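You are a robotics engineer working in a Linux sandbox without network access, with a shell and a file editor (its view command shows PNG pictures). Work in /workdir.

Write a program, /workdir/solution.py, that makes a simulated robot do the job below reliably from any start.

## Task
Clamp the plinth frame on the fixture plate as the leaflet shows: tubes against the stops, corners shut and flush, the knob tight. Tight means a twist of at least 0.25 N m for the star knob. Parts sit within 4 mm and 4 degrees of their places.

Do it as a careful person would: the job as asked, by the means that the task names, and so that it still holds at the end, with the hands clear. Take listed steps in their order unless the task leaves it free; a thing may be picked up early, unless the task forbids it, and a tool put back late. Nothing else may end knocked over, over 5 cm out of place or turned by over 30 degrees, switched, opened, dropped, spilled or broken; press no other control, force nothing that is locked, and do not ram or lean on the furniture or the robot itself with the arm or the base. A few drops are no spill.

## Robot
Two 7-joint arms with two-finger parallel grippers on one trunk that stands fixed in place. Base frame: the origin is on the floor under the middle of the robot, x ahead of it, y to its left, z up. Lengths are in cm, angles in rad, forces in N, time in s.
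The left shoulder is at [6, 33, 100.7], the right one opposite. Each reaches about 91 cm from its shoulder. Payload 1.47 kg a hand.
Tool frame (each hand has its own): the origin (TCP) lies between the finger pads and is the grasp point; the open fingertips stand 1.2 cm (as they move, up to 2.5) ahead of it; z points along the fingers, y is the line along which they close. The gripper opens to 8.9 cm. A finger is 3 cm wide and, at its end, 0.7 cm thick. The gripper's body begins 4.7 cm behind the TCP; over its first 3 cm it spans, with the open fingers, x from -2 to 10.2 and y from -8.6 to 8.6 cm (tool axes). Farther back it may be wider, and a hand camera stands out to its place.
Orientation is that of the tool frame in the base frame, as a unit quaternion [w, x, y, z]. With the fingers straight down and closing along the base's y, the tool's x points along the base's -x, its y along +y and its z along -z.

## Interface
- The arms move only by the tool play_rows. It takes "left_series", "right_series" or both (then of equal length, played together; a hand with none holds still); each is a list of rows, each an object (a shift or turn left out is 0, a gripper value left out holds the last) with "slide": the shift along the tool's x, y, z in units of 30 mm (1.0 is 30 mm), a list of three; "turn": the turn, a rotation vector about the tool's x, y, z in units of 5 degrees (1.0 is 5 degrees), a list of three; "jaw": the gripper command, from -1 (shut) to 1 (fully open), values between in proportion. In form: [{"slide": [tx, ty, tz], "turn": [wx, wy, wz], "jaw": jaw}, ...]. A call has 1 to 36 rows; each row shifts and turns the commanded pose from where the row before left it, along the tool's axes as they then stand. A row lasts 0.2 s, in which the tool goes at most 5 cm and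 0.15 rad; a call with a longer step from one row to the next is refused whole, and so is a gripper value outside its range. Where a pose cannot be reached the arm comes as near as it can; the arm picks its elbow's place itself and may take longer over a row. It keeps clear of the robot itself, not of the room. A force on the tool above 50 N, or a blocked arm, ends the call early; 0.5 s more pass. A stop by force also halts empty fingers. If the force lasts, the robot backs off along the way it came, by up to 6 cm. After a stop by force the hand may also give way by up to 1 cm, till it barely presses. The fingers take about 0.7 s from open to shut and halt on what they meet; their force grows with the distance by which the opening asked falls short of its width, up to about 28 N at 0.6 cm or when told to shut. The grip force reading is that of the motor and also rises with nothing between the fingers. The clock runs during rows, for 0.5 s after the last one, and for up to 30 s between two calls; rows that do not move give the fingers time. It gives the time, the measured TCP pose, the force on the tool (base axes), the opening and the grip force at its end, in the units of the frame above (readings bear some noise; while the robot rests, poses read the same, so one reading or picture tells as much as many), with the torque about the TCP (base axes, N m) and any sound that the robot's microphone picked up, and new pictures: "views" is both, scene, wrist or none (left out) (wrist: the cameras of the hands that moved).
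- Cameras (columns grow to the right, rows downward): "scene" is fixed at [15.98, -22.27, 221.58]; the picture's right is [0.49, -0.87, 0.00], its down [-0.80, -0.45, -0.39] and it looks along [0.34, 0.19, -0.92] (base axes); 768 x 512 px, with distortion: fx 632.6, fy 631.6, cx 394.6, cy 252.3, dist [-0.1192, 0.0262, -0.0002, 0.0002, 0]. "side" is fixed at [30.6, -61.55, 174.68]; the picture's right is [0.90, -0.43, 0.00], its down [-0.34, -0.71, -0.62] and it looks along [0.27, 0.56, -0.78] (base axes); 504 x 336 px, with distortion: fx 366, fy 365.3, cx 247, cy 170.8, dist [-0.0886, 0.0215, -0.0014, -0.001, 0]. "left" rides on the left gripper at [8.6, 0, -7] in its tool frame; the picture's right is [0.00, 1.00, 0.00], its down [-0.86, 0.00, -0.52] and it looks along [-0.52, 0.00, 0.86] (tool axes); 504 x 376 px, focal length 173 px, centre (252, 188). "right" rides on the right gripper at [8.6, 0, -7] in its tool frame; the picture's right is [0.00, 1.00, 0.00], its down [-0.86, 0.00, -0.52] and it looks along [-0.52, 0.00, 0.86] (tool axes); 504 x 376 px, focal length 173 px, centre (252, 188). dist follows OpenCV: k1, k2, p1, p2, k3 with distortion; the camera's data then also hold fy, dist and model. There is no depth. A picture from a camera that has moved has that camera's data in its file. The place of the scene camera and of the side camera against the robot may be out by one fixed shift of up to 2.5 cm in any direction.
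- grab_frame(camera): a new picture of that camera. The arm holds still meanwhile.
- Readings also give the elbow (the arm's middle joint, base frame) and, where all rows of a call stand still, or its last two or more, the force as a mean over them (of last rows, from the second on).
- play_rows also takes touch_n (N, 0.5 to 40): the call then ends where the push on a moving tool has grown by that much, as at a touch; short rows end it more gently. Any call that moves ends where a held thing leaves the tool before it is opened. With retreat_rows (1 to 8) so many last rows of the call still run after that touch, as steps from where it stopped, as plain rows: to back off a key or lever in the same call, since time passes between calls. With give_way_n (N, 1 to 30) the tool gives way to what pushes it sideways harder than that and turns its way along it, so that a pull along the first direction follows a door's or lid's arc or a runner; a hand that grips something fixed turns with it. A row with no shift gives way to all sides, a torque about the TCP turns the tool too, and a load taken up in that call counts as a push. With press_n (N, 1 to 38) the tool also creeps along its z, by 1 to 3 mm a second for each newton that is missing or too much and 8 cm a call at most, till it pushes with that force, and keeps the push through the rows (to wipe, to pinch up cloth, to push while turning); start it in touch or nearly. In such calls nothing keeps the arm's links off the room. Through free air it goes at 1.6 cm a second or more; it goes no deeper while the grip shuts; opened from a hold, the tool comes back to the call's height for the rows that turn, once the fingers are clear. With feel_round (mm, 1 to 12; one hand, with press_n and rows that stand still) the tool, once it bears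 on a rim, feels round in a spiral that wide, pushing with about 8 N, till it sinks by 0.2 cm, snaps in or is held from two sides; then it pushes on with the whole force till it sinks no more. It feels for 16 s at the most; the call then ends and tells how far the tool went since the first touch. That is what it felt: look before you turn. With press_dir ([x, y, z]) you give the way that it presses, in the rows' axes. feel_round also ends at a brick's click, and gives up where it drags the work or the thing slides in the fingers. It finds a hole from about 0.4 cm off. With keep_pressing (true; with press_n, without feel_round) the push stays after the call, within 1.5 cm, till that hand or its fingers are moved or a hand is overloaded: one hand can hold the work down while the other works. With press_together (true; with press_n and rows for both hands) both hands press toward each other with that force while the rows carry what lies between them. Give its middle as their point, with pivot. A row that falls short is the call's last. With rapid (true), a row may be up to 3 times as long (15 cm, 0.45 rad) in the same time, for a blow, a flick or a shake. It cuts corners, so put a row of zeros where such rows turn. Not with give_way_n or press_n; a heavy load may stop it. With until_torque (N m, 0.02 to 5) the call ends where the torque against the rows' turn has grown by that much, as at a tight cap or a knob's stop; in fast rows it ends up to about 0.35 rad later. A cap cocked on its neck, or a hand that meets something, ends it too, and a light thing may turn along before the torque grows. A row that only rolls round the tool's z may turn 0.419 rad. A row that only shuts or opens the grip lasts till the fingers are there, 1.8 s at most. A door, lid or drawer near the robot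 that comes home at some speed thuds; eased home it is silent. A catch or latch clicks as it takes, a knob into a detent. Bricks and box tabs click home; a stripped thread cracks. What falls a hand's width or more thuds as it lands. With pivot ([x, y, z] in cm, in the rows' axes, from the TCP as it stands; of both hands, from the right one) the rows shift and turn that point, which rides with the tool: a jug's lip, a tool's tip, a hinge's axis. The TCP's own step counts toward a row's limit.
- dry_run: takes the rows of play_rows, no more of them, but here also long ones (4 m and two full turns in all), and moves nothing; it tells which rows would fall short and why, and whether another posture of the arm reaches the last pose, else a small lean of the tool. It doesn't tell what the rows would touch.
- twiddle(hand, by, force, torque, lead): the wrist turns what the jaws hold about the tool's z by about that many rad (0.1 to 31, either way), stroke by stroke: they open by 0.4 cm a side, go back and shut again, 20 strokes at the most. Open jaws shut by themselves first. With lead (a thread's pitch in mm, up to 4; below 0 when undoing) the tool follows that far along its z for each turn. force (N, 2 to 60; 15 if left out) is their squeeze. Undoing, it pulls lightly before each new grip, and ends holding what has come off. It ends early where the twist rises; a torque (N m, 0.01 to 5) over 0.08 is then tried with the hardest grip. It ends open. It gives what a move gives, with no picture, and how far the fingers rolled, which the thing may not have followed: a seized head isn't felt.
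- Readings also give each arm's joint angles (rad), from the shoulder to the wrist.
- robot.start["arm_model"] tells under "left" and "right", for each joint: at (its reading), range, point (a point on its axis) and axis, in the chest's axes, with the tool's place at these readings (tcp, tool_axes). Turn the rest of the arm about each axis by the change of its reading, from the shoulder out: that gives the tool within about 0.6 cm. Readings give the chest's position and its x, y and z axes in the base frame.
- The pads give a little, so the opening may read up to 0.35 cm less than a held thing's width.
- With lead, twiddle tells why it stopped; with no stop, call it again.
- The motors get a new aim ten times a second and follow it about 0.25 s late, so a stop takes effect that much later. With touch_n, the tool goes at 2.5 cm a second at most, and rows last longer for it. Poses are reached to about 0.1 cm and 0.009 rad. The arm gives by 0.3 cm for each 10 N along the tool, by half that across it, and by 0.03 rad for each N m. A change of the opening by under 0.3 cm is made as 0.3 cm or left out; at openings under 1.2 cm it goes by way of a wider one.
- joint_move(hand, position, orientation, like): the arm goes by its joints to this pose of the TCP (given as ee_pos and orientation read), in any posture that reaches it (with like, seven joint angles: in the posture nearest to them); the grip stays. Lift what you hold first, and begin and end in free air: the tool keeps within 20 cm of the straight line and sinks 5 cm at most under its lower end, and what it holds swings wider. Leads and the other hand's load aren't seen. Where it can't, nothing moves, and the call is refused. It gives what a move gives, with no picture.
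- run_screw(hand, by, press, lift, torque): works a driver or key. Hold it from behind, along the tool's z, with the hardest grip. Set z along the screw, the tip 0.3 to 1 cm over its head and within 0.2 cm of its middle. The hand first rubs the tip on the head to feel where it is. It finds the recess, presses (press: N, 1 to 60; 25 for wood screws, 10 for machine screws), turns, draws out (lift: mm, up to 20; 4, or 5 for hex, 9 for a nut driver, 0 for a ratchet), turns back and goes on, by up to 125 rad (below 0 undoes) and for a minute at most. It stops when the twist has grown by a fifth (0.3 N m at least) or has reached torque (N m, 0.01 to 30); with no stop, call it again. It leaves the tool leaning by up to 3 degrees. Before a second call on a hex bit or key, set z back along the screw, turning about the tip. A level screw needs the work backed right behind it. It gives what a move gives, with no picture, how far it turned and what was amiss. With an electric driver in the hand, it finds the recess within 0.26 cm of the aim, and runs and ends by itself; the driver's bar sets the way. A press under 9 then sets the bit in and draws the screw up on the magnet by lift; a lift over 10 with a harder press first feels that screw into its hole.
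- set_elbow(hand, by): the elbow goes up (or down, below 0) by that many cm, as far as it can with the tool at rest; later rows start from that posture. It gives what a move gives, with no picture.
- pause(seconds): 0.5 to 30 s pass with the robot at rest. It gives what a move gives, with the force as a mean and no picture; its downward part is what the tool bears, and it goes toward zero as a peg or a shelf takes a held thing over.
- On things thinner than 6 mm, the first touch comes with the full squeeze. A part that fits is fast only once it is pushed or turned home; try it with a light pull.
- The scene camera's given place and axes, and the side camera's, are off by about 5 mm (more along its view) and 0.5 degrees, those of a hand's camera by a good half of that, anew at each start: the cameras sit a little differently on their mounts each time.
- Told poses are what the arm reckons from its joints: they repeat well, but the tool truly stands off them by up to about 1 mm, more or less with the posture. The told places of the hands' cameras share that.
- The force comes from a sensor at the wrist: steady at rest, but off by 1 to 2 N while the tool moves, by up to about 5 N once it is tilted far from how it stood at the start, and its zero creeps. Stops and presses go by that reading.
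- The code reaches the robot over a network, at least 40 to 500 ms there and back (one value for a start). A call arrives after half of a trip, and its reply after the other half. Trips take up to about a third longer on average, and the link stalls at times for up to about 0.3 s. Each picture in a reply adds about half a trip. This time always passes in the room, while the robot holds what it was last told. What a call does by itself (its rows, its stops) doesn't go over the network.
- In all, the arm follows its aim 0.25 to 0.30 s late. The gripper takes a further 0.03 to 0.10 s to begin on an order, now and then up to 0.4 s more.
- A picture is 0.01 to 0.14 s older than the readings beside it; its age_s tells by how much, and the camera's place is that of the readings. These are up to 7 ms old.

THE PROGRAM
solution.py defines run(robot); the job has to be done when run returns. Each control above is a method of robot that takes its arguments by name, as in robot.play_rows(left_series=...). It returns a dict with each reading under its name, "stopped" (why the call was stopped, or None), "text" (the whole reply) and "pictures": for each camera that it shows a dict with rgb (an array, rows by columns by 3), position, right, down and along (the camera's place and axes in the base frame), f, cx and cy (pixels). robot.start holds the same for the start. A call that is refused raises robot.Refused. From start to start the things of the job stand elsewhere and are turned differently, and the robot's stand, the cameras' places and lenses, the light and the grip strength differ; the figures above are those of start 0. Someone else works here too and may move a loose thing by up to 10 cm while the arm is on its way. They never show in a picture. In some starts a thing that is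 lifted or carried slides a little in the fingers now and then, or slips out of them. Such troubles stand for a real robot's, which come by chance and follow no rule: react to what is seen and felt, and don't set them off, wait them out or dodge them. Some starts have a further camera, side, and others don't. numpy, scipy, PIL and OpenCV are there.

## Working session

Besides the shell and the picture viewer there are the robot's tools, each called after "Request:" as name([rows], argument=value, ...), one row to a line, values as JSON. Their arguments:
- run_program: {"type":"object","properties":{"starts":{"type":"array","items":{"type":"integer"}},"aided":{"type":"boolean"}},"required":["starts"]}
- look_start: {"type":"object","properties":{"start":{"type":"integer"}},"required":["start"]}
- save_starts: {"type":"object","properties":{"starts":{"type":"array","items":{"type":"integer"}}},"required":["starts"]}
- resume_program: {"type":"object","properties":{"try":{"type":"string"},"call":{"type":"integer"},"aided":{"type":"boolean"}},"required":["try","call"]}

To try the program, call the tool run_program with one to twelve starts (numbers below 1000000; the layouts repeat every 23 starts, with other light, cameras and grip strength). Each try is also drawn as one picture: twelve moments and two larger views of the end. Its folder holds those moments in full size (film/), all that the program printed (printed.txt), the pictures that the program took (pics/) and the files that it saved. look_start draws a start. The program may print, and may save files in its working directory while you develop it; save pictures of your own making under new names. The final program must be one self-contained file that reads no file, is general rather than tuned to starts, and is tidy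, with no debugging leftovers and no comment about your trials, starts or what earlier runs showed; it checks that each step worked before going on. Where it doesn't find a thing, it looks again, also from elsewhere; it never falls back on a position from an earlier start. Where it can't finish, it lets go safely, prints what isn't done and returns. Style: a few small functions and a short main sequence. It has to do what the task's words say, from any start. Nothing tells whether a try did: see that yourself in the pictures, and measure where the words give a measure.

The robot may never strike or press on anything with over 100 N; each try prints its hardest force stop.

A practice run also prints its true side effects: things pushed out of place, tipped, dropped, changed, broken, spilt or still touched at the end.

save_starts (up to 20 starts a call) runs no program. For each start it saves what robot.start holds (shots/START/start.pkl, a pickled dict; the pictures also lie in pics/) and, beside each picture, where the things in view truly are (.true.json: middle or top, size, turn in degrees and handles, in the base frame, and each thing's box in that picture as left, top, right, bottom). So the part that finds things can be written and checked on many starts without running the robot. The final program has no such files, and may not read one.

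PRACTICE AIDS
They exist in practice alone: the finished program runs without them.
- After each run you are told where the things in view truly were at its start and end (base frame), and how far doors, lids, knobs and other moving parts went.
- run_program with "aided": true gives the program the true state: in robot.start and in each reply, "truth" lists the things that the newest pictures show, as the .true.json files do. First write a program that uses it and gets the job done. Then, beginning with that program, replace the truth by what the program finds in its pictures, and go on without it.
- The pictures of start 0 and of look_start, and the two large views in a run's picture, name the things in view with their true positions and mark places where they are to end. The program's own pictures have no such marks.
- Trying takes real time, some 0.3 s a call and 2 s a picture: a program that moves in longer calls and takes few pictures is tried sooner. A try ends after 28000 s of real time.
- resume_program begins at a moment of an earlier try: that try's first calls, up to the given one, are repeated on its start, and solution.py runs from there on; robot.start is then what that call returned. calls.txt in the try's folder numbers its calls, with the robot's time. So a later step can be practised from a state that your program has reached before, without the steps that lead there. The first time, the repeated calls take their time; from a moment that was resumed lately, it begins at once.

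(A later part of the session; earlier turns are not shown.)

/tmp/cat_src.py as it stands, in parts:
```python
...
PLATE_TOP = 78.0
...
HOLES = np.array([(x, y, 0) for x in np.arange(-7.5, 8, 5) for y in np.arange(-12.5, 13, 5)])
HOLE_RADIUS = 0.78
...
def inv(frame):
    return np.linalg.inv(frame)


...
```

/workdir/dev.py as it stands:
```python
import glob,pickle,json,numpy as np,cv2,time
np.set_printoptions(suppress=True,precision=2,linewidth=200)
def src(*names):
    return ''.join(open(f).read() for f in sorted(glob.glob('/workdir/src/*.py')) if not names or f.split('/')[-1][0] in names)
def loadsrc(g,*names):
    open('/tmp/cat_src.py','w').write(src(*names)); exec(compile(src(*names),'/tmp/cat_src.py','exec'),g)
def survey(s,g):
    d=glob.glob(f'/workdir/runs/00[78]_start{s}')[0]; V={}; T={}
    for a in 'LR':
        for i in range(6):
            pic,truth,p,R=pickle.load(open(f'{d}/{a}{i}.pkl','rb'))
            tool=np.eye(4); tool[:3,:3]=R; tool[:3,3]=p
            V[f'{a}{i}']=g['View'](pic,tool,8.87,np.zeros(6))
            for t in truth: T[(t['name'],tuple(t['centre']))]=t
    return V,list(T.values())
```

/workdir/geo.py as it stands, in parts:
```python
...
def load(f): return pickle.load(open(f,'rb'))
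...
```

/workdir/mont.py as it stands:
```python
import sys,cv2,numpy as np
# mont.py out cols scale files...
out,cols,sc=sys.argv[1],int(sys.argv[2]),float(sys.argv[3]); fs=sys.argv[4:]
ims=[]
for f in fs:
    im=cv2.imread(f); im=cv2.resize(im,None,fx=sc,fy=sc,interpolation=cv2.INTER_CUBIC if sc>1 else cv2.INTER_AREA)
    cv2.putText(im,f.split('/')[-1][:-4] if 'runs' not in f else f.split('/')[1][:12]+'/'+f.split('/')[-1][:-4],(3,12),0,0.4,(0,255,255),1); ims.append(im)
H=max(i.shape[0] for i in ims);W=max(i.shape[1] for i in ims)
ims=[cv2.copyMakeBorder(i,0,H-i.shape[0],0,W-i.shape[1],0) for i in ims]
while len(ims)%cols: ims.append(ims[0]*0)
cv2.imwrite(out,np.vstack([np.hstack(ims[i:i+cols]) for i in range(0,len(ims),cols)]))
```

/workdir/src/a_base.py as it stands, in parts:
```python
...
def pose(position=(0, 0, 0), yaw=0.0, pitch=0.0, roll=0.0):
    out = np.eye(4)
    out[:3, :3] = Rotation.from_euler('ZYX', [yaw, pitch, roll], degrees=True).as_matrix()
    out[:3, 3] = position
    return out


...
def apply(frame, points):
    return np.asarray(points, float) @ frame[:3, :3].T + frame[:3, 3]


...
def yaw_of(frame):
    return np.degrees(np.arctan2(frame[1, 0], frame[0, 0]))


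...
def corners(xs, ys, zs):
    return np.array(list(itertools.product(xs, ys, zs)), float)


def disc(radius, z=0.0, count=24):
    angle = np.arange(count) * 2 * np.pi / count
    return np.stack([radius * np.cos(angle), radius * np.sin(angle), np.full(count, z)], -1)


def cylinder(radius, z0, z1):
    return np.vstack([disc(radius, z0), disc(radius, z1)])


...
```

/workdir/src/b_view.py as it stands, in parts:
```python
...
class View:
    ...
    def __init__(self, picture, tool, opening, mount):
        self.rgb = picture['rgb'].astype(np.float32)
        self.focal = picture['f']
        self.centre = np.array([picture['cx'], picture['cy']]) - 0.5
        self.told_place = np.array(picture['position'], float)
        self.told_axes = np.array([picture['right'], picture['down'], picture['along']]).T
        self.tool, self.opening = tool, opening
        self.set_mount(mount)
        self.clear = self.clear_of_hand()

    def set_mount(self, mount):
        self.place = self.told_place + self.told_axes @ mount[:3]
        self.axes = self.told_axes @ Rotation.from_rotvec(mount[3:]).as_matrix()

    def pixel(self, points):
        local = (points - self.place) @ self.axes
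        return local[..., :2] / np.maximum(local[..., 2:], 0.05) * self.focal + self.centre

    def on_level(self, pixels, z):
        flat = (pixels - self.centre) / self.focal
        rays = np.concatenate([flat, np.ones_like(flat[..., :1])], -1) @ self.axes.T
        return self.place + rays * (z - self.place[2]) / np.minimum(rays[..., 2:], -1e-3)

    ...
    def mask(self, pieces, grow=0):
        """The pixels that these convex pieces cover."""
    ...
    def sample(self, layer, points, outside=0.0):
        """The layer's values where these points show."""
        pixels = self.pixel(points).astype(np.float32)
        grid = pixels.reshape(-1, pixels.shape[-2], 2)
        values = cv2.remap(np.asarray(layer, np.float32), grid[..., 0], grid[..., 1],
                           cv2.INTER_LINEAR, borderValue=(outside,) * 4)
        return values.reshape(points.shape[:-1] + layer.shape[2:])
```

View /workdir/v/m.png

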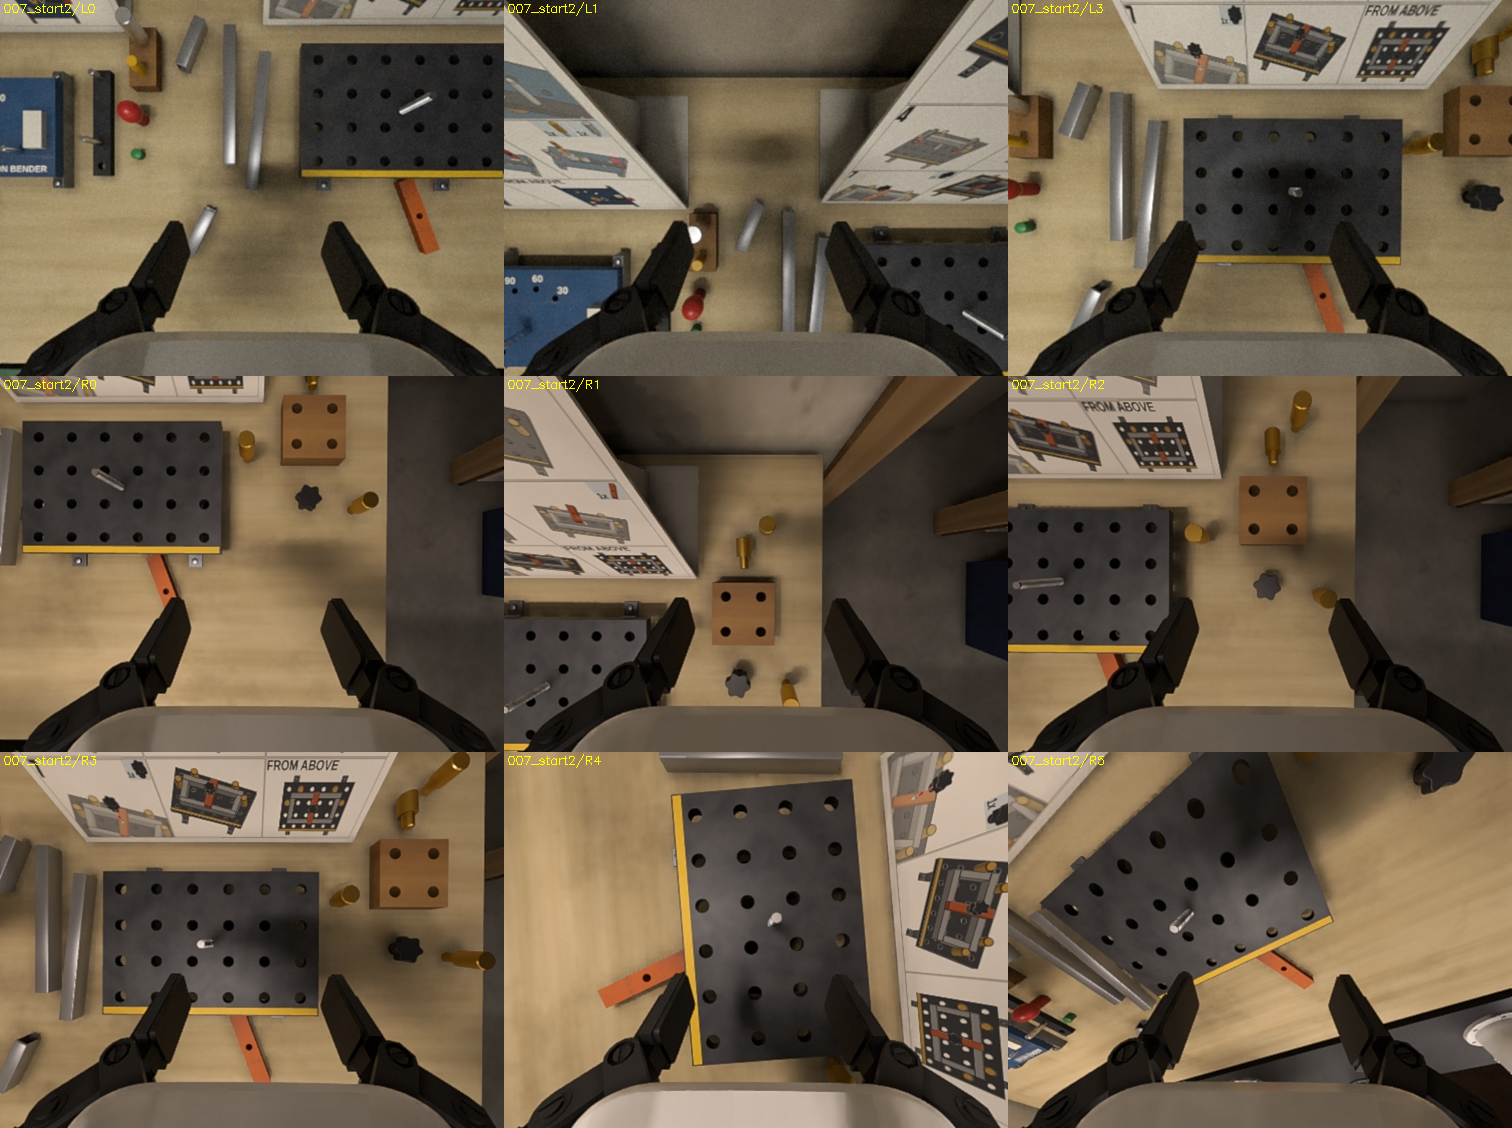

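View /workdir/start0/pics/000_scene.png

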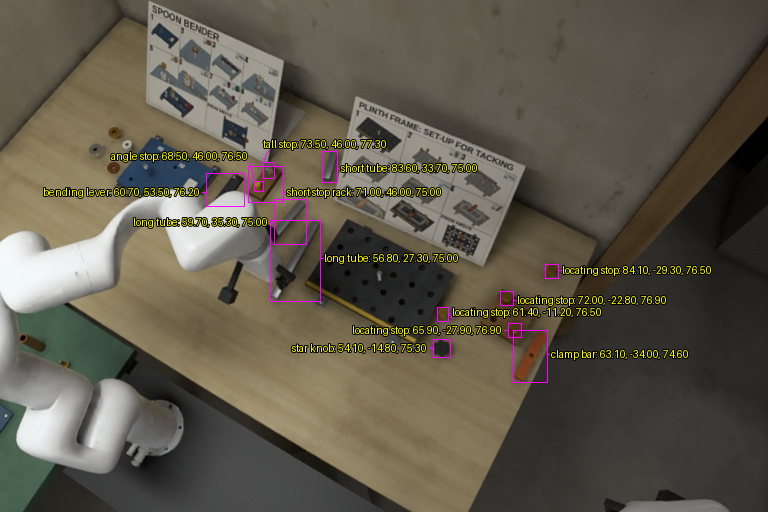

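```bash
cd /workdir && python3 mont.py v/m.png 5 0.7 $(for s in 0 1 3 4 5 6 7 8 9 10 11; do echo runs/007_start$s/R2.png; done) $(for s in 12 14 15 16 17 18 19 20 21; do echo runs/008_start$s/R2.png; done); python3 -c "
import pickle,numpy as np
s=pickle.load(open('shots/0/start.pkl','rb'))
for k,v in s['arm_model']['right'].items(): print(k,v)
print(repr(s['left_orientation']),repr(s['left_ee_pos']),s.keys())
"
```

```text
at [-0.92834, -0.27018, 0.14137, 2.06542, 0.03822, 1.34321, 2.34084]
range [[-3.05433, 3.05433], [-2.02458, 2.05949], [-3.05433, 3.05433], [-0.05236, 3.15905], [-3.05433, 3.05433], [-1.65806, 3.10669], [-3.05433, 3.05433]]
point [[6.0, -33.0, 0.0], [6.0, -33.0, 0.0], [1.31, -26.74, 28.24], [4.91, -30.3, 29.62], [29.57, -55.3, 29.47], [29.57, -55.3, 29.47], [34.86, -60.77, 19.78]]
axis [[0.0, 0.0, 1.0], [0.8006, 0.5991, 0.0], [-0.16, 0.2138, 0.9637], [0.7113, 0.7019, -0.0376], [0.6783, -0.6995, -0.2248], [0.7178, 0.6962, -0.0004], [0.0004, -0.0009, -1.0]]
slides [False, False, False, False, False, False, False]
tcp [34.87, -60.78, 4.8]
tool_axes [[-1.0, 0.0, -0.0004], [0.0, 1.0, -0.0009], [0.0004, -0.0009, -1.0]]
[0.0, 0.0, 1.0, 0.0] [44.0, 22.52, 101.7] dict_keys(['stopped', 'text', 'time_s', 'left_ee_pos', 'left_orientation', 'left_force', 'left_moment', 'left_grip_width', 'left_finger_force', 'left_joint angles', 'left_elbow', 'right_ee_pos', 'right_orientation', 'right_force', 'right_moment', 'right_grip_width', 'right_finger_force', 'right_joint angles', 'right_elbow', 'chest position', 'chest axes', 'pictures', 'arm_model'])
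```

View /workdir/v/m.png

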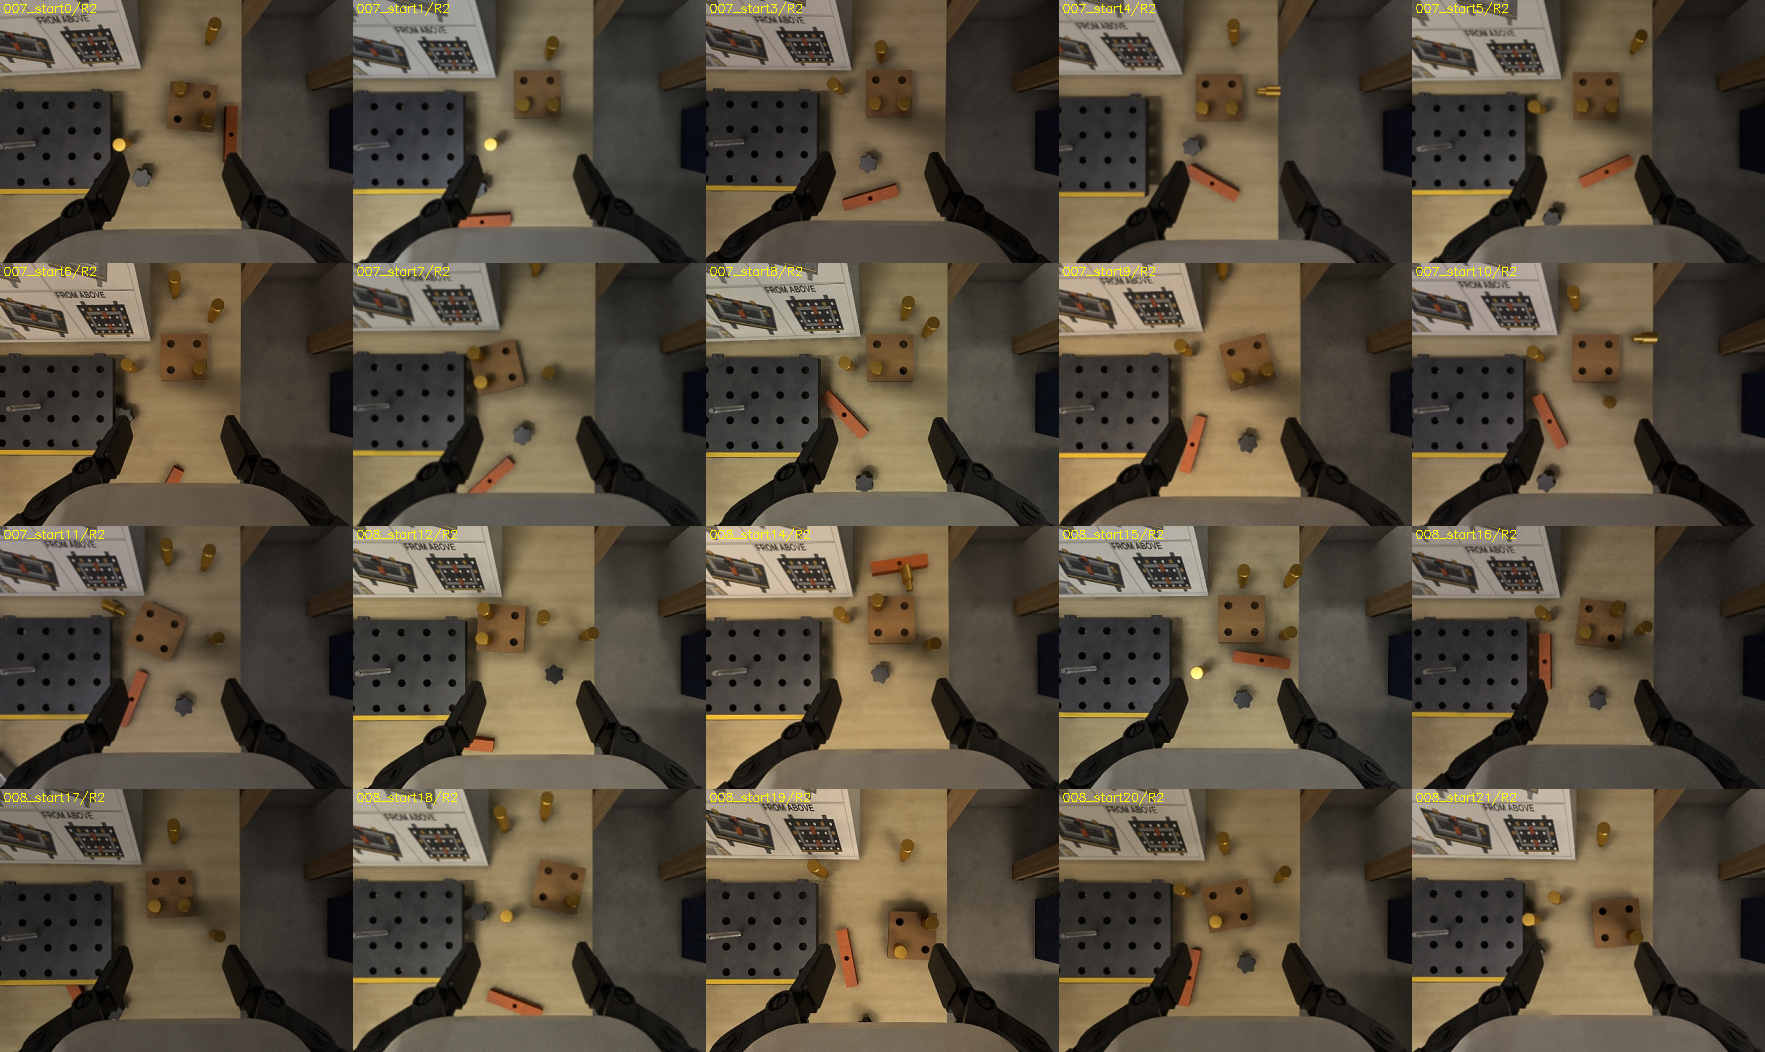

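```bash
cd /workdir && cat > col.py <<'E'
from dev import *
loadsrc(globals(),'a','b')
rng=np.random.default_rng(0)
S={}
def add(k,v): S.setdefault(k,[]).append(v)
for s in range(23):
    V,T=survey(s,globals())
    if s==4: print([(t['name'],t.keys()) for t in T][:2]); print(set(t['name'] for t in T))
    for n,v in V.items():
        if n[1] in '45': continue
        im=cv2.GaussianBlur(v.rgb,(0,0),0.8)+3
        L=np.log(im); F=np.stack([L[...,0]-L[...,1],L[...,1]-L[...,2],L[...,1]],-1)
        g=np.stack(np.meshgrid(np.arange(504),np.arange(376)),-1).astype(float)
        P=v.on_level(g,74.)
        ok=v.clear&(P[...,0]>35)&(P[...,0]<97)&(P[...,1]>-36)&(P[...,1]<45)
        w=ok&(F[...,1]>0.15)&(F[...,2]>np.percentile(F[...,2][ok],30))
        ref=np.median(F[w],0); add('ref',ref[None])
        F=F-ref
        used=np.zeros_like(ok)
        for t in T:
            c=np.array(t['centre']); sz=np.array(t['size']); nm=t['name']
            fr=pose(c,t['turn_deg'] if 'turn_deg' in t else t['yaw_deg'])
            if nm=='locating stop':
                if c[2]<76: continue
                m=v.mask([apply(fr,cylinder(.9,0,2.4))])
            elif 'tube' in nm: m=v.mask([apply(fr,corners((-sz[0]/2+.5,sz[0]/2-.5),(-.6,.6),(1,)))]); nm='tube'
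            elif nm=='star knob': m=v.mask([apply(fr,disc(1.2,1.3))])
            elif nm=='clamp bar': m=v.mask([apply(fr,corners((-.8,.8),(1.5,5.5),(.6,)))])
            elif nm=='square stop rack': m=v.mask([apply(fr,corners((-1,1),(-4.5,4.5),(1.2,)))])
            else: continue
            m&=v.clear
            if m.sum()>30: add(nm,F[m][rng.integers(m.sum(),size=30)])
        m=ok&((P[...,0]<39)|((P[...,0]>93)&(abs(P[...,1]+28)<6)))
        if m.sum()>30: add('bench',F[m][rng.integers(m.sum(),size=100)])
        m=v.mask([corners((57,67),(12,18),(78,))])&v.clear
        if m.sum()>30: add('plate',F[m][rng.integers(m.sum(),size=30)])
im=np.full((900,1800,3),255,np.uint8)
C={'bench':(0,200,0),'tube':(255,0,0),'locating stop':(0,200,255),'star knob':(0,0,0),'clamp bar':(0,0,255),'square stop rack':(128,0,128),'plate':(200,200,0)}
for k,v in S.items():
    v=np.vstack(v); print(k,len(v)); print(np.percentile(v,[2,10,50,90,98],axis=0).T)
    if k in C:
        for a,b,l in v[rng.integers(len(v),size=2500)]:
            cv2.circle(im,(int(300+a*500),int(550-b*400)),1,C[k],-1); cv2.circle(im,(int(1400+l*250),int(550-b*400)),1,C[k],-1)
cv2.imwrite('v/m.png',im)
E
python3 -c "
from dev import *
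loadsrc(globals(),'a','b'); V,T=survey(4,globals()); 
for t in T: print(t)" | cut -c1-330 | tail -12
```

```text
{'name': 'short tube', 'centre': [84.4, 45.0, 75.0], 'size': [8.3, 2.0, 2.0], 'yaw': -82.0, 'tilt': 0, 'foot_top_z': [74.0, 76.0]}
{'name': 'long tube', 'centre': [66.6, 37.7, 75.0], 'size': [22.4, 2.0, 2.0], 'yaw': -3.0, 'tilt': 0, 'foot_top_z': [74.0, 76.0]}
{'name': 'clamp bar', 'centre': [53.1, -16.8, 74.6], 'size': [2.5, 12.8, 1.2], 'yaw': 151.0, 'tilt': 0, 'foot_top_z': [74.0, 75.2]}
{'name': 'star knob', 'centre': [61.5, -12.8, 75.3], 'size': [4.2, 3.8, 2.7], 'yaw': 72.0, 'tilt': 0, 'foot_top_z': [74.0, 76.7]}
{'name': 'push cap', 'centre': [55.5, 52.5, 74.8], 'size': [1.8, 1.8, 1.6], 'yaw': -90.0, 'tilt': 0, 'foot_top_z': [74.0, 75.6]}
{'name': 'ball handle', 'centre': [61.5, 52.0, 76.5], 'size': [3.3, 3.3, 5.0], 'yaw': -90.0, 'tilt': 0, 'foot_top_z': [74.0, 79.0]}
{'name': 'square stop rack', 'centre': [72.0, -18.5, 75.2], 'size': [10.0, 10.0, 2.4], 'yaw': -90.0, 'tilt': 0, 'foot_top_z': [74.0, 76.4]}
{'name': 'angle stop', 'centre': [68.5, 51.0, 76.5], 'size': [1.6, 1.6, 4.2], 'yaw': -90.0, 'tilt': 0, 'foot_top_z': [74.4, 78.6]}
{'name': 'short stop rack', 'centre': [71.0, 51.0, 75.0], 'size': [4.4, 9.4, 2.0], 'yaw': -90.0, 'tilt': 0, 'foot_top_z': [74.0, 76.0]}
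{'name': 'bending lever', 'centre': [60.7, 58.5, 76.2], 'size': [17.7, 3.0, 4.4], 'yaw': 0.0, 'tilt': 0, 'foot_top_z': [74.0, 78.4]}
{'name': 'tall stop', 'centre': [73.5, 51.0, 77.3], 'size': [2.4, 2.4, 5.8], 'yaw': -90.0, 'tilt': 0, 'foot_top_z': [74.4, 80.2]}
{'name': 'leaflet', 'centre': [87.4, 11.0, 87.3], 'size': [42.0, 19.3, 26.5], 'yaw': -90.0, 'tilt': 0, 'foot_top_z': [74.0, 100.5]}
```

```bash
cd /workdir && sed -i "s/t\['turn_deg'\] if 'turn_deg' in t else t\['yaw_deg'\]/t['yaw']/; /if s==4/d" col.py && python3 col.py
```

```text
ref 184
[[0.07 0.11 0.15 0.19 0.2 ]
 [0.23 0.28 0.32 0.37 0.4 ]
 [4.44 4.58 4.74 4.9  4.95]]
locating stop 11040
[[-0.1   0.09  0.19  0.3   0.41]
 [-0.2   0.37  0.82  1.29  1.58]
 [-1.13 -0.95 -0.55  0.04  0.74]]
tube 12510
[[-0.13 -0.12 -0.1  -0.07 -0.01]
 [-0.31 -0.3  -0.27 -0.2  -0.04]
 [-0.68 -0.39 -0.15  0.3   0.55]]
bench 14300
[[-0.03 -0.02 -0.    0.01  0.02]
 [-0.04 -0.03  0.    0.02  0.04]
 [-0.33 -0.13  0.07  0.22  0.27]]
plate 4620
[[-0.15 -0.13 -0.11 -0.09 -0.03]
 [-0.34 -0.32 -0.3  -0.28 -0.19]
 [-2.72 -1.02 -0.81 -0.59 -0.45]]
star knob 2370
[[-0.14 -0.12 -0.1  -0.06 -0.  ]
 [-0.33 -0.31 -0.29 -0.22 -0.05]
 [-1.82 -1.61 -1.16 -0.4  -0.16]]
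square stop rack 3390
[[ 0.15  0.16  0.18  0.2   0.23]
 [ 0.1   0.14  0.2   0.28  1.04]
 [-0.96 -0.63 -0.4  -0.27 -0.19]]
clamp bar 2640
[[-0.11  0.36  0.51  0.56  0.58]
 [-0.3   0.13  0.35  0.49  0.61]
 [-1.1  -0.89 -0.43 -0.21 -0.04]]
```

View /workdir/v/m.png

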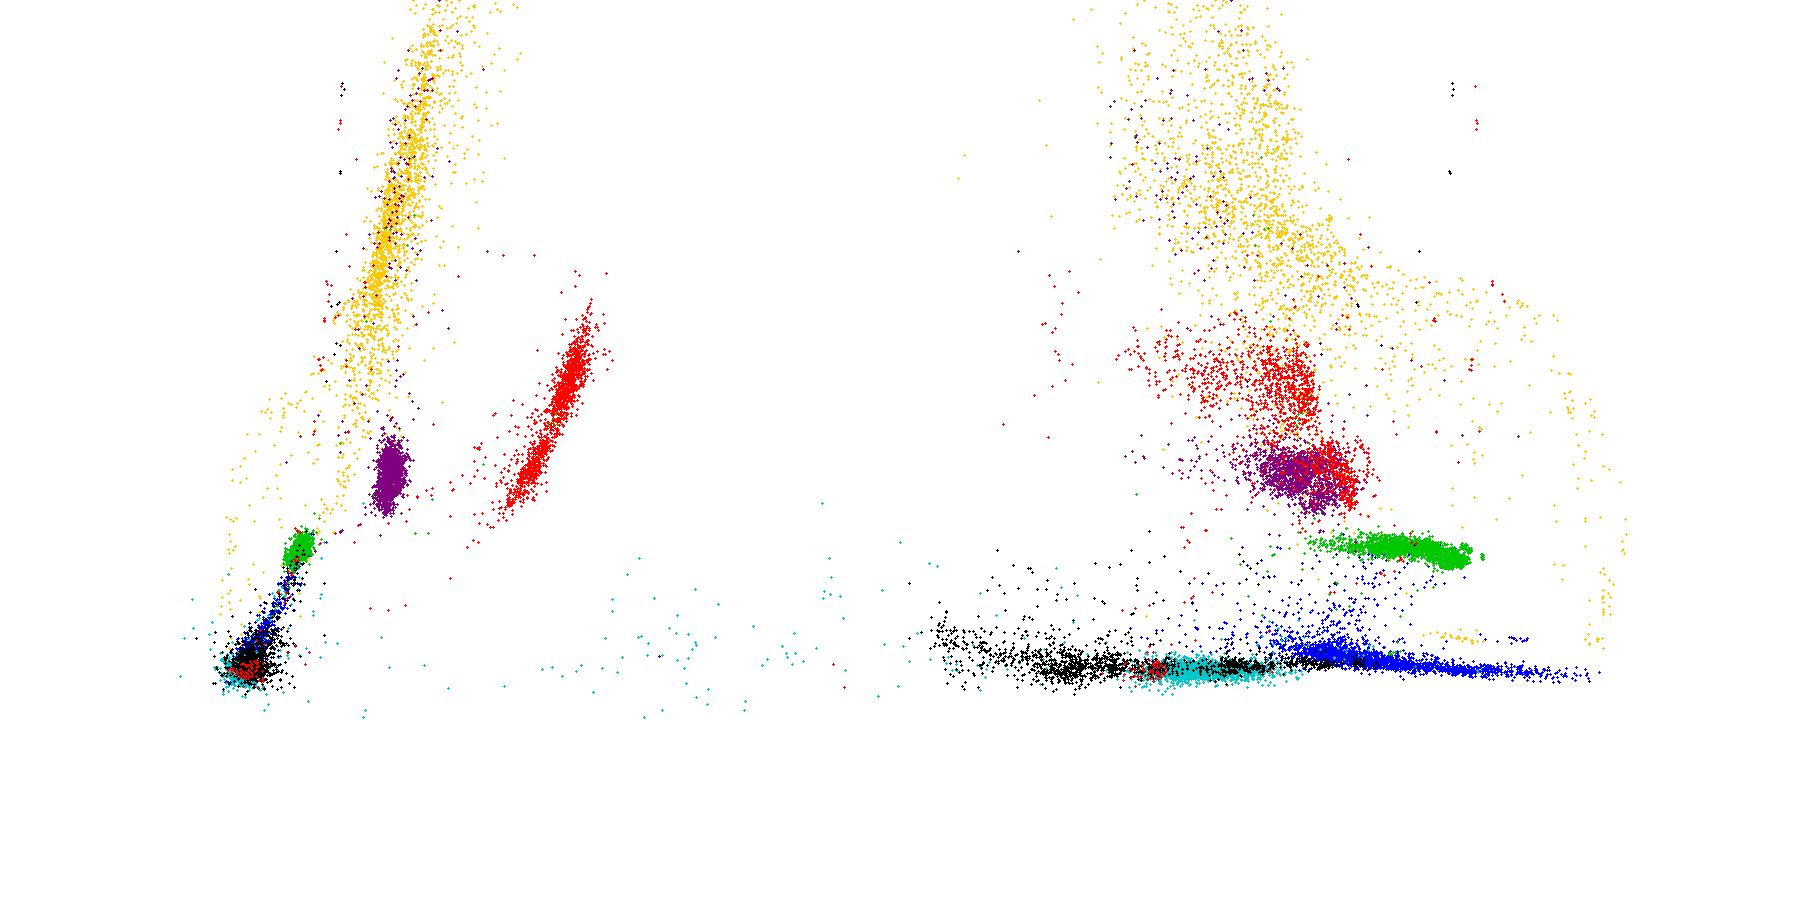

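```bash
cd /workdir && cat >> src/b_view.py <<'E'

    def log_colour(self):
        log = np.log(cv2.GaussianBlur(self.rgb, (0, 0), 0.7) + 3)
        return np.stack([log[..., 0] - log[..., 1], log[..., 1] - log[..., 2], log[..., 1]], -1)

    def sort_colours(self, wood):
        """Rates each pixel for each material, against the colour of the bench's wood."""
        red, yellow, light = np.moveaxis(self.log_colour() - wood, -1, 0)
        grey = ramp(yellow, -0.08, -0.2) * ramp(red, 0.1, 0.03)
        self.layers = {
            'wood': ramp(abs(red), 0.1, 0.06) * ramp(abs(yellow), 0.16, 0.1),
            'grey': grey,
            'steel': grey * ramp(light, -0.85, -0.55),
            'dark': grey * ramp(light, -0.1, -0.5),
            'brass': ramp(yellow - 1.6 * red, 0.02, 0.14) * ramp(yellow + light, -1.0, -0.6),
            'orange': ramp(red - 0.2 * yellow, 0.2, 0.34),
            'brown': (ramp(red, 0.08, 0.13) * ramp(red, 0.33, 0.27)
                      * ramp(yellow - 1.6 * red, 0.1, 0.02)),
        }


def ramp(values, low, high):
    return np.clip((values - low) / (high - low), 0, 1)


def wood_colour(views):
    """The commonest warm colour in these views."""
    pixels = np.vstack([view.log_colour()[view.clear][::7] for view in views])
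    pixels = pixels[pixels[:, 2] > np.median(pixels[:, 2])]
    colour = np.median(pixels[pixels[:, 1] > np.percentile(pixels[:, 1], 50)], axis=0)
    for _ in range(3):
        colour = np.median(pixels[np.all(abs(pixels - colour)[:, :2] < 0.08, axis=1)], axis=0)
    return colour
E
cat > src/c_search.py <<'E'


# ---------------------------------------------------------------- searching the bench

CELL = 0.25
MAP_CORNER = np.array([24.0, -50.0])
MAP = np.stack(np.meshgrid(np.arange(24, 102, CELL), np.arange(-50, 84, CELL), indexing='ij'), -1)


def cell_of(points):
    cells = np.round((points[..., :2] - MAP_CORNER) / CELL).astype(int)
    return tuple(np.clip(cells[..., k], 0, MAP.shape[k] - 1) for k in range(2))


def map_at(z):
    return np.dstack([MAP, np.full(MAP.shape[:2], z)])


def evidence(views, colour, z):
    """For each cell at this level: 1 where the views show the colour, -1 where not, 0 unseen."""
    total, weight = 0.0, 0.05
    for view in views:
        seen = view.sample(view.clear, map_at(z))
        total = total + seen * (2 * view.sample(view.layers[colour], map_at(z)) - 1)
        weight = weight + seen
    return (total / weight).astype(np.float32)


def patch(xs, ys):
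    """Points that fill a rectangle."""
    return corners(np.arange(xs[0], xs[1] + 1e-6, 0.15), np.arange(ys[0], ys[1] + 1e-6, 0.15), [0])


def match(maps, pattern, yaws):
    """Slides a pattern of (points, weight) over its maps; gives the best score and yaw by cell."""
    reach = int(max(np.linalg.norm(points, axis=1).max() for points, _ in pattern) / CELL) + 2
    scores = []
    for yaw in yaws:
        score = 0.0
        for layer, (points, weight) in zip(maps, pattern):
            kernel = np.zeros((2 * reach + 1,) * 2, np.float32)
            cells = np.round(apply(pose(yaw=yaw), points)[:, :2] / CELL).astype(int) + reach
            np.add.at(kernel, tuple(cells.T), weight / len(points))
            score = score + cv2.filter2D(layer, -1, kernel, borderType=cv2.BORDER_CONSTANT)
        scores.append(score)
    return np.max(scores, axis=0), np.asarray(yaws)[np.argmax(scores, axis=0)]


def find_plate(views):
    """The plate's rough pose: a dark rectangle with a yellow stripe along one long side."""
    dark, yellow = evidence(views, 'dark', PLATE_TOP), evidence(views, 'brass', PLATE_TOP)
    sides = np.vstack([patch((-10, 10), (15.3, 16.5)), patch((-10, 10), (-16.5, -15.3))])
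    pattern = [(patch((-8.6, 9.7), (-14.7, 14.7)), 0.4), (sides, -0.3),
               (patch((-9.7, -9.1), (-14.7, 14.7)), 0.3)]
    score, yaw = match([dark, dark, yellow], pattern, np.arange(-60, 61, 2.0))
    best = np.unravel_index(np.argmax(score), score.shape)
    print(score[best])
    return pose((*MAP[best], PLATE_TOP), yaw[best]) if score[best] > 0.5 else None


# ---------------------------------------------------------------- fitting to edges

def edge_offsets(view, points, normals, reach):
    """How far along each normal the picture's strongest edge lies, and how steep it is."""
    steps = np.linspace(-reach, reach, 21)
    shades = view.sample(view.shades, points[:, None] + normals[:, None] * steps[:, None])
    slopes = np.linalg.norm(np.diff(shades, axis=1), axis=-1) / (steps[1] - steps[0])
    middles = (steps[1:] + steps[:-1]) / 2
    weights = slopes ** 4 * np.exp(-(middles / reach) ** 2) + 1e-9
    return weights @ middles / weights.sum(axis=1), slopes.max(axis=1)


def calibrate(views, plate):
    """Fits the plate's pose and the camera's mount to the rims of the plate's holes."""
    spokes = np.tile(disc(1.0), (len(HOLES), 1))
    middles = np.repeat(HOLES, len(disc(1.0)), axis=0)

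    def unpack(x):
        for view in views:
            view.set_mount(x[4:])
        return pose(x[:3], x[3])

    def misfit(x, rims):
        plate = unpack(x)
        gaps = [apply(inv(plate), view.on_level(pixels, x[2])) - owners
                for view, (pixels, owners) in zip(views, rims)]
        return np.r_[np.linalg.norm(np.vstack(gaps), axis=1) - HOLE_RADIUS, x[4:7] / 20, x[7:] * 2]

    x = np.r_[plate[:3, 3], yaw_of(plate), np.zeros(6)]
    for reach in (0.7, 0.6, 0.5, 0.35, 0.25, 0.2, 0.2):
        plate, rims = unpack(x), []
        points, normals = apply(plate, middles + HOLE_RADIUS * spokes), spokes @ plate[:3, :3].T
        for view in views:
            offsets, steepness = edge_offsets(view, points, normals, reach)
            good = (steepness > 3) & (view.sample(view.clear, points) > 0.99)
            rims.append((view.pixel(points + normals * offsets[:, None])[good], middles[good]))
        fit = least_squares(misfit, x, args=(rims,), loss='soft_l1', f_scale=0.03)
        x = fit.x
    return unpack(x), x[4:], np.median(abs(fit.fun))
E
python3 - <<'E'
import re
s=open('/workdir/src/b_view.py').read()
s=s.replace("        self.focal = picture['f']","        self.shades = cv2.GaussianBlur(np.sqrt(self.rgb), (0, 0), 0.6)\n        self.focal = picture['f']")
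open('/workdir/src/b_view.py','w').write(s)
E
cat > t_plate.py <<'E'
from dev import *
loadsrc(globals(),'a','b','c')
out={}
for s in range(23):
    V,T=survey(s,globals()); t=time.time(); r={}
    for a in 'LR':
        vs=[V[a+str(i)] for i in range(6)]
        w=wood_colour(vs[:3])
        for v in vs: v.sort_colours(w)
        pl=find_plate([vs[0],vs[2],vs[3]])
        p,m,e=calibrate(vs[3:]+[vs[0]],pl)
        r[a]=(p,m,w)
        print(s,a,w,pl[:2,3],yaw_of(pl),'|',p[:3,3],round(yaw_of(p),2),m[:3],np.degrees(m[3:]),round(e,3),round(time.time()-t,1))
    out[s]=r
pickle.dump(out,open('v/cal.pkl','wb'))
E
python3 t_plate.py | paste - -
```

```text
0.94119585	0 L [0.11 0.28 4.8 ] [61.25  5.75] 0.0 | [61.38  5.76 77.98] -0.22 [-0.1  -0.04  0.03] [0.12 0.15 0.2 ] 0.019 1.4
0.9153979	0 R [0.15 0.31 4.77] [61.75  6.  ] 0.0 | [61.63  5.91 77.86] -0.1 [0.05 0.07 0.26] [-0.08  0.16  0.21] 0.034 2.9
0.89416707	1 L [0.07 0.27 4.95] [61.5   5.75] 0.0 | [61.48  5.81 77.93] -0.09 [0.08 0.03 0.36] [-0.18 -0.13  0.08] 0.052 1.4
0.8096273	1 R [0.08 0.24 4.85] [61.75  6.  ] 0.0 | [61.55  5.96 77.91] 0.1 [ 0.05 -0.21 -0.27] [-0.52  0.23  0.09] 0.061 3.0
0.90343475	2 L [0.13 0.31 4.84] [61.25  5.25] 0.0 | [61.44  5.83 77.65] -0.23 [-0.11 -0.19  0.49] [-0.22 -0.47 -0.06] 0.043 1.4
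0.8898764	2 R [0.19 0.34 4.81] [61.5   5.25] 0.0 | [61.64  5.89 77.75] -0.12 [-0.21 -0.18  0.12] [-0.03 -0.29 -0.36] 0.044 2.8
0.93902487	3 L [0.17 0.33 4.79] [61.75  6.  ] 0.0 | [61.41  5.93 78.03] -0.06 [ 0.02  0.35 -0.06] [ 0.06 -0.24 -0.04] 0.018 1.3
0.9099318	3 R [0.16 0.3  4.63] [61.75  5.75] 0.0 | [61.48  6.04 77.73] 0.17 [ 0.14 -0.02 -0.14] [-0.34  0.06 -0.42] 0.032 2.7
0.8440043	4 L [0.15 0.32 4.79] [61.25 10.75] 0.0 | [61.37 11.01 77.9 ] -0.01 [ 0.08 -0.08  0.49] [-0.24 -0.16  0.13] 0.038 1.3
0.89131737	4 R [0.15 0.3  4.82] [60.75 10.75] 0.0 | [61.42 10.98 77.69] -0.0 [ 0.03 -0.68  0.  ] [-0.13 -0.05  0.18] 0.069 2.8
0.8932085	5 L [0.15 0.32 4.7 ] [61.5   6.25] 0.0 | [61.49  5.96 77.95] -0.1 [-0.09 -0.23 -0.68] [-0.13 -0.24  0.07] 0.048 1.3
0.8396437	5 R [0.14 0.31 4.81] [61.5   5.25] 0.0 | [61.52  5.94 77.78] -0.17 [-0.23 -0.29 -0.38] [-0.31  0.02  0.39] 0.062 2.7
0.90572786	6 L [0.17 0.36 4.88] [61.5  6.5] 0.0 | [61.41  6.13 78.04] 0.05 [ 0.31 -0.17 -0.2 ] [-0.27  0.08 -0.12] 0.051 1.3
0.79020774	6 R [0.19 0.37 4.8 ] [61.75  5.25] 0.0 | [61.46  5.93 77.73] -0.13 [ 0.06 -0.01 -0.22] [-0.21 -0.39  0.07] 0.017 2.6
0.93333817	7 L [0.19 0.33 4.71] [61.75  6.25] 0.0 | [61.5   6.11 78.02] 0.04 [ 0.02  0.2  -0.25] [-0.15 -0.    0.04] 0.034 1.2
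0.8395947	7 R [0.11 0.29 4.79] [61.5  6. ] 0.0 | [61.5   6.09 77.59] -0.11 [-0.04 -0.06  0.5 ] [-0.3  -0.12  0.09] 0.065 2.7
0.9291643	8 L [0.1  0.32 4.95] [61.75  6.5 ] 0.0 | [61.59  6.   77.9 ] 0.04 [ 0.1   0.04 -0.25] [-0.04 -0.01  0.1 ] 0.047 1.3
0.8922322	8 R [0.11 0.33 4.89] [61.5   5.75] 0.0 | [61.41  6.   77.88] -0.01 [-0.11 -0.05 -0.07] [-0.09  0.07  0.18] 0.019 2.6
0.8899101	9 L [0.17 0.37 4.79] [61.25  6.  ] 0.0 | [61.38  5.89 77.75] -0.25 [-0.33 -0.12 -0.25] [-0.01  0.02 -0.02] 0.044 1.3
0.81332964	9 R [0.19 0.37 4.83] [61.5  6. ] 0.0 | [61.51  5.95 77.76] -0.05 [ 0.19 -0.    0.38] [ 0.07 -0.18 -0.03] 0.054 2.7
0.81635976	10 L [0.17 0.28 4.96] [61.25  5.5 ] 0.0 | [61.5   5.85 77.98] -0.08 [ 0.26 -0.2   0.89] [-0.21 -0.12  0.26] 0.028 1.3
0.9022269	10 R [0.15 0.27 4.82] [61.5  5.5] 0.0 | [61.53  5.94 77.8 ] -0.03 [ 0.01 -0.18 -0.03] [-0.07 -0.16  0.01] 0.05 2.6
0.9332745	11 L [0.06 0.19 4.59] [61.75  6.  ] 0.0 | [61.46  5.89 77.95] -0.18 [0.06 0.1  0.32] [-0.14  0.08  0.39] 0.017 1.3
0.8811928	11 R [0.14 0.26 4.64] [61.5   6.25] 0.0 | [61.52  6.03 77.79] -0.0 [0.11 0.12 0.27] [0.04 0.04 0.09] 0.049 2.7
0.88981575	12 L [0.13 0.35 5.01] [61.25  5.5 ] 0.0 | [61.37  5.92 78.02] 0.01 [-0.11 -0.1   0.54] [-0.09 -0.01  0.06] 0.03 1.3
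0.9277822	12 R [0.12 0.34 5.02] [61.5   5.75] 0.0 | [61.5   5.91 77.92] -0.12 [-0.21 -0.08 -0.11] [-0.12  0.16  0.18] 0.023 2.6
0.9339099	13 L [0.09 0.27 4.99] [61.5   6.25] 0.0 | [61.43  6.05 78.21] -0.06 [ 0.    0.17 -0.49] [ 0.48 -0.1  -0.03] 0.018 1.3
0.9165588	13 R [0.12 0.3  4.85] [61.75  5.75] 0.0 | [61.5   5.96 77.86] 0.06 [ 0.05  0.08 -0.09] [-0.1  -0.1  -0.03] 0.024 2.6
0.930207	14 L [0.15 0.33 4.95] [61.25  6.25] 0.0 | [61.42  6.08 77.94] -0.07 [ 0.07 -0.25 -0.15] [-0.11  0.02  0.03] 0.027 1.3
0.8713319	14 R [0.17 0.37 4.92] [61.5   5.25] 0.0 | [61.2   4.98 78.86] 0.04 [ 0.71  0.32 -1.11] [-0.19 -0.32  0.37] 0.04 2.6
0.92544776	15 L [0.11 0.31 4.72] [61.5  6. ] 0.0 | [61.58  6.08 77.98] -0.0 [-0.05 -0.1   0.33] [-0.16  0.1   0.05] 0.019 1.3
0.8128145	15 R [0.1  0.28 4.86] [61.75  6.  ] 0.0 | [61.45  5.97 77.99] -0.02 [ 0.25  0.13 -0.27] [-0.3   0.14 -0.27] 0.022 2.6
0.8353632	16 L [0.15 0.3  4.69] [61.5  6.5] 0.0 | [61.5   6.08 77.85] -0.05 [-0.07  0.03 -0.23] [ 0.04  0.22 -0.57] 0.02 1.3
0.83900005	16 R [0.14 0.29 4.8 ] [61.75  5.25] 0.0 | [61.53  5.92 77.83] -0.12 [-0.19 -0.15 -0.62] [-0.37 -0.39 -0.24] 0.047 2.6
0.8030013	17 L [0.13 0.3  4.68] [61.5   5.75] 0.0 | [61.46  5.78 77.77] -0.18 [-0.08  0.18  0.38] [ 0.01 -0.11 -0.2 ] 0.019 1.3
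0.90771973	17 R [0.15 0.33 4.53] [61.25  6.  ] 0.0 | [61.56  6.03 77.84] -0.04 [-0.12 -0.29 -0.17] [-0.18  0.2   0.36] 0.031 2.7
0.86083674	18 L [0.13 0.33 4.95] [61.75  5.25] 0.0 | [61.52  5.7  77.49] -0.45 [-0.31  0.17  1.11] [-0.08  0.14  0.35] 0.022 1.3
0.8247811	18 R [0.13 0.33 4.9 ] [61.5  6.5] 0.0 | [61.63  5.95 77.88] -0.49 [0.27 0.08 0.01] [-0.07  0.24  0.68] 0.056 2.8
0.9096526	19 L [0.21 0.41 4.95] [61.25  5.75] 0.0 | [61.45  6.07 77.91] 0.11 [ 0.02 -0.01  0.4 ] [-0.14 -0.2  -0.35] 0.049 1.4
0.88817537	19 R [0.17 0.39 4.87] [61.25  6.25] 0.0 | [61.42  6.07 77.88] 0.05 [ 0.05 -0.02  0.36] [ 0.08  0.03 -0.  ] 0.018 2.8
0.89724505	20 L [0.2  0.34 4.75] [61.5  6.5] 0.0 | [61.4   5.98 77.87] -0.17 [ 0.14  0.12 -0.32] [ 0.12 -0.   -0.1 ] 0.02 1.3
0.89046055	20 R [0.17 0.38 4.75] [61.5   5.75] 0.0 | [61.5   6.06 77.91] -0.01 [-0.18 -0.07 -0.01] [-0.13  0.07 -0.23] 0.034 2.6
0.808058	21 L [0.16 0.3  4.82] [61.5   5.75] 0.0 | [61.55  5.91 78.11] 0.05 [0.27 0.13 0.54] [-0.15 -0.29 -0.08] 0.038 1.3
0.84642184	21 R [0.15 0.32 4.9 ] [61.75  5.75] 0.0 | [61.67  5.95 77.98] -0.14 [-0.09  0.02 -0.07] [-0.19  0.13 -0.17] 0.034 2.6
0.9396442	22 L [0.17 0.32 4.69] [61.75  6.5 ] 0.0 | [61.57  6.06 77.8 ] 0.08 [ 0.32 -0.    0.06] [-0.13 -0.14  0.08] 0.052 1.3
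0.88931954	22 R [0.13 0.3  4.74] [61.    5.75] 0.0 | [61.47  5.85 77.86] -0.16 [-0.03 -0.1   0.05] [0.38 0.22 0.24] 0.016 2.6
```

```bash
cd /workdir && python3 -c "
import pickle,glob
for s in range(23):
    d=glob.glob(f'runs/00[78]_start{s}')[0]
    for a in 'LR':
        p=pickle.load(open(d+f'/{a}3.pkl','rb'))[0]
        print(s,a,{k:v for k,v in p.items() if k not in('rgb','position','right','down','along')},p['rgb'].shape)
" | head -20; cat start0/pics/000_left.json
```

```text
0 L {'f': 173.1, 'cx': 252.0, 'cy': 188.0, 'age_s': 0.034} (376, 504, 3)
0 R {'f': 173.1, 'cx': 252.0, 'cy': 188.0, 'age_s': 0.028} (376, 504, 3)
1 L {'f': 173.1, 'cx': 252.0, 'cy': 188.0, 'age_s': 0.107} (376, 504, 3)
1 R {'f': 173.1, 'cx': 252.0, 'cy': 188.0, 'age_s': 0.12} (376, 504, 3)
2 L {'f': 173.1, 'cx': 252.0, 'cy': 188.0, 'age_s': 0.048} (376, 504, 3)
2 R {'f': 173.1, 'cx': 252.0, 'cy': 188.0, 'age_s': 0.024} (376, 504, 3)
3 L {'f': 173.1, 'cx': 252.0, 'cy': 188.0, 'age_s': 0.101} (376, 504, 3)
3 R {'f': 173.1, 'cx': 252.0, 'cy': 188.0, 'age_s': 0.084} (376, 504, 3)
4 L {'f': 173.1, 'cx': 252.0, 'cy': 188.0, 'age_s': 0.021} (376, 504, 3)
4 R {'f': 173.1, 'cx': 252.0, 'cy': 188.0, 'age_s': 0.052} (376, 504, 3)
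5 L {'f': 173.1, 'cx': 252.0, 'cy': 188.0, 'age_s': 0.036} (376, 504, 3)
5 R {'f': 173.1, 'cx': 252.0, 'cy': 188.0, 'age_s': 0.047} (376, 504, 3)
6 L {'f': 173.1, 'cx': 252.0, 'cy': 188.0, 'age_s': 0.024} (376, 504, 3)
6 R {'f': 173.1, 'cx': 252.0, 'cy': 188.0, 'age_s': 0.054} (376, 504, 3)
7 L {'f': 173.1, 'cx': 252.0, 'cy': 188.0, 'age_s': 0.107} (376, 504, 3)
7 R {'f': 173.1, 'cx': 252.0, 'cy': 188.0, 'age_s': 0.125} (376, 504, 3)
8 L {'f': 173.1, 'cx': 252.0, 'cy': 188.0, 'age_s': 0.044} (376, 504, 3)
8 R {'f': 173.1, 'cx': 252.0, 'cy': 188.0, 'age_s': 0.041} (376, 504, 3)
9 L {'f': 173.1, 'cx': 252.0, 'cy': 188.0, 'age_s': 0.043} (376, 504, 3)
9 R {'f': 173.1, 'cx': 252.0, 'cy': 188.0, 'age_s': 0.037} (376, 504, 3)
{"position": [35.29, 22.44, 108.71], "right": [0.0016, 1.0, -0.0009], "down": [0.8559, -0.0008, 0.5171], "along": [0.5171, -0.0016, -0.8559], "f": 173.1, "cx": 252.0, "cy": 188.0, "age_s": 0.039}
```

```bash
cd /workdir && cat > t_plate2.py <<'E'
from dev import *
import sys
loadsrc(globals(),'a','b','c')
cal=pickle.load(open('v/cal.pkl','rb'))
s=int(sys.argv[1]); a=sys.argv[2]
V,T=survey(s,globals()); p,m,w=cal[s][a]
ims=[]
for i in (0,3,4,5):
    v=V[a+str(i)]; v.set_mount(m)
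    g=np.stack(np.meshgrid(np.arange(-16,16,.04),np.arange(-11,11,.04)),-1)
    P=apply(p,np.dstack([-g[...,1],-g[...,0],0*g[...,0]]))
    im=np.clip(v.sample(v.rgb,P)*2,0,255).astype(np.uint8)[...,::-1].copy()
    for h in HOLES: cv2.circle(im,(int((16-h[1])/.04*16),int((11-h[0])/.04*16)),int(.8/.04*16),(0,255,0),1,cv2.LINE_AA,4)
    ims.append(im)
cv2.imwrite('v/m.png',np.vstack([np.hstack(ims[:2]),np.hstack(ims[2:])]))
E
python3 t_plate2.py 1 R
```

```text
(no output)
```

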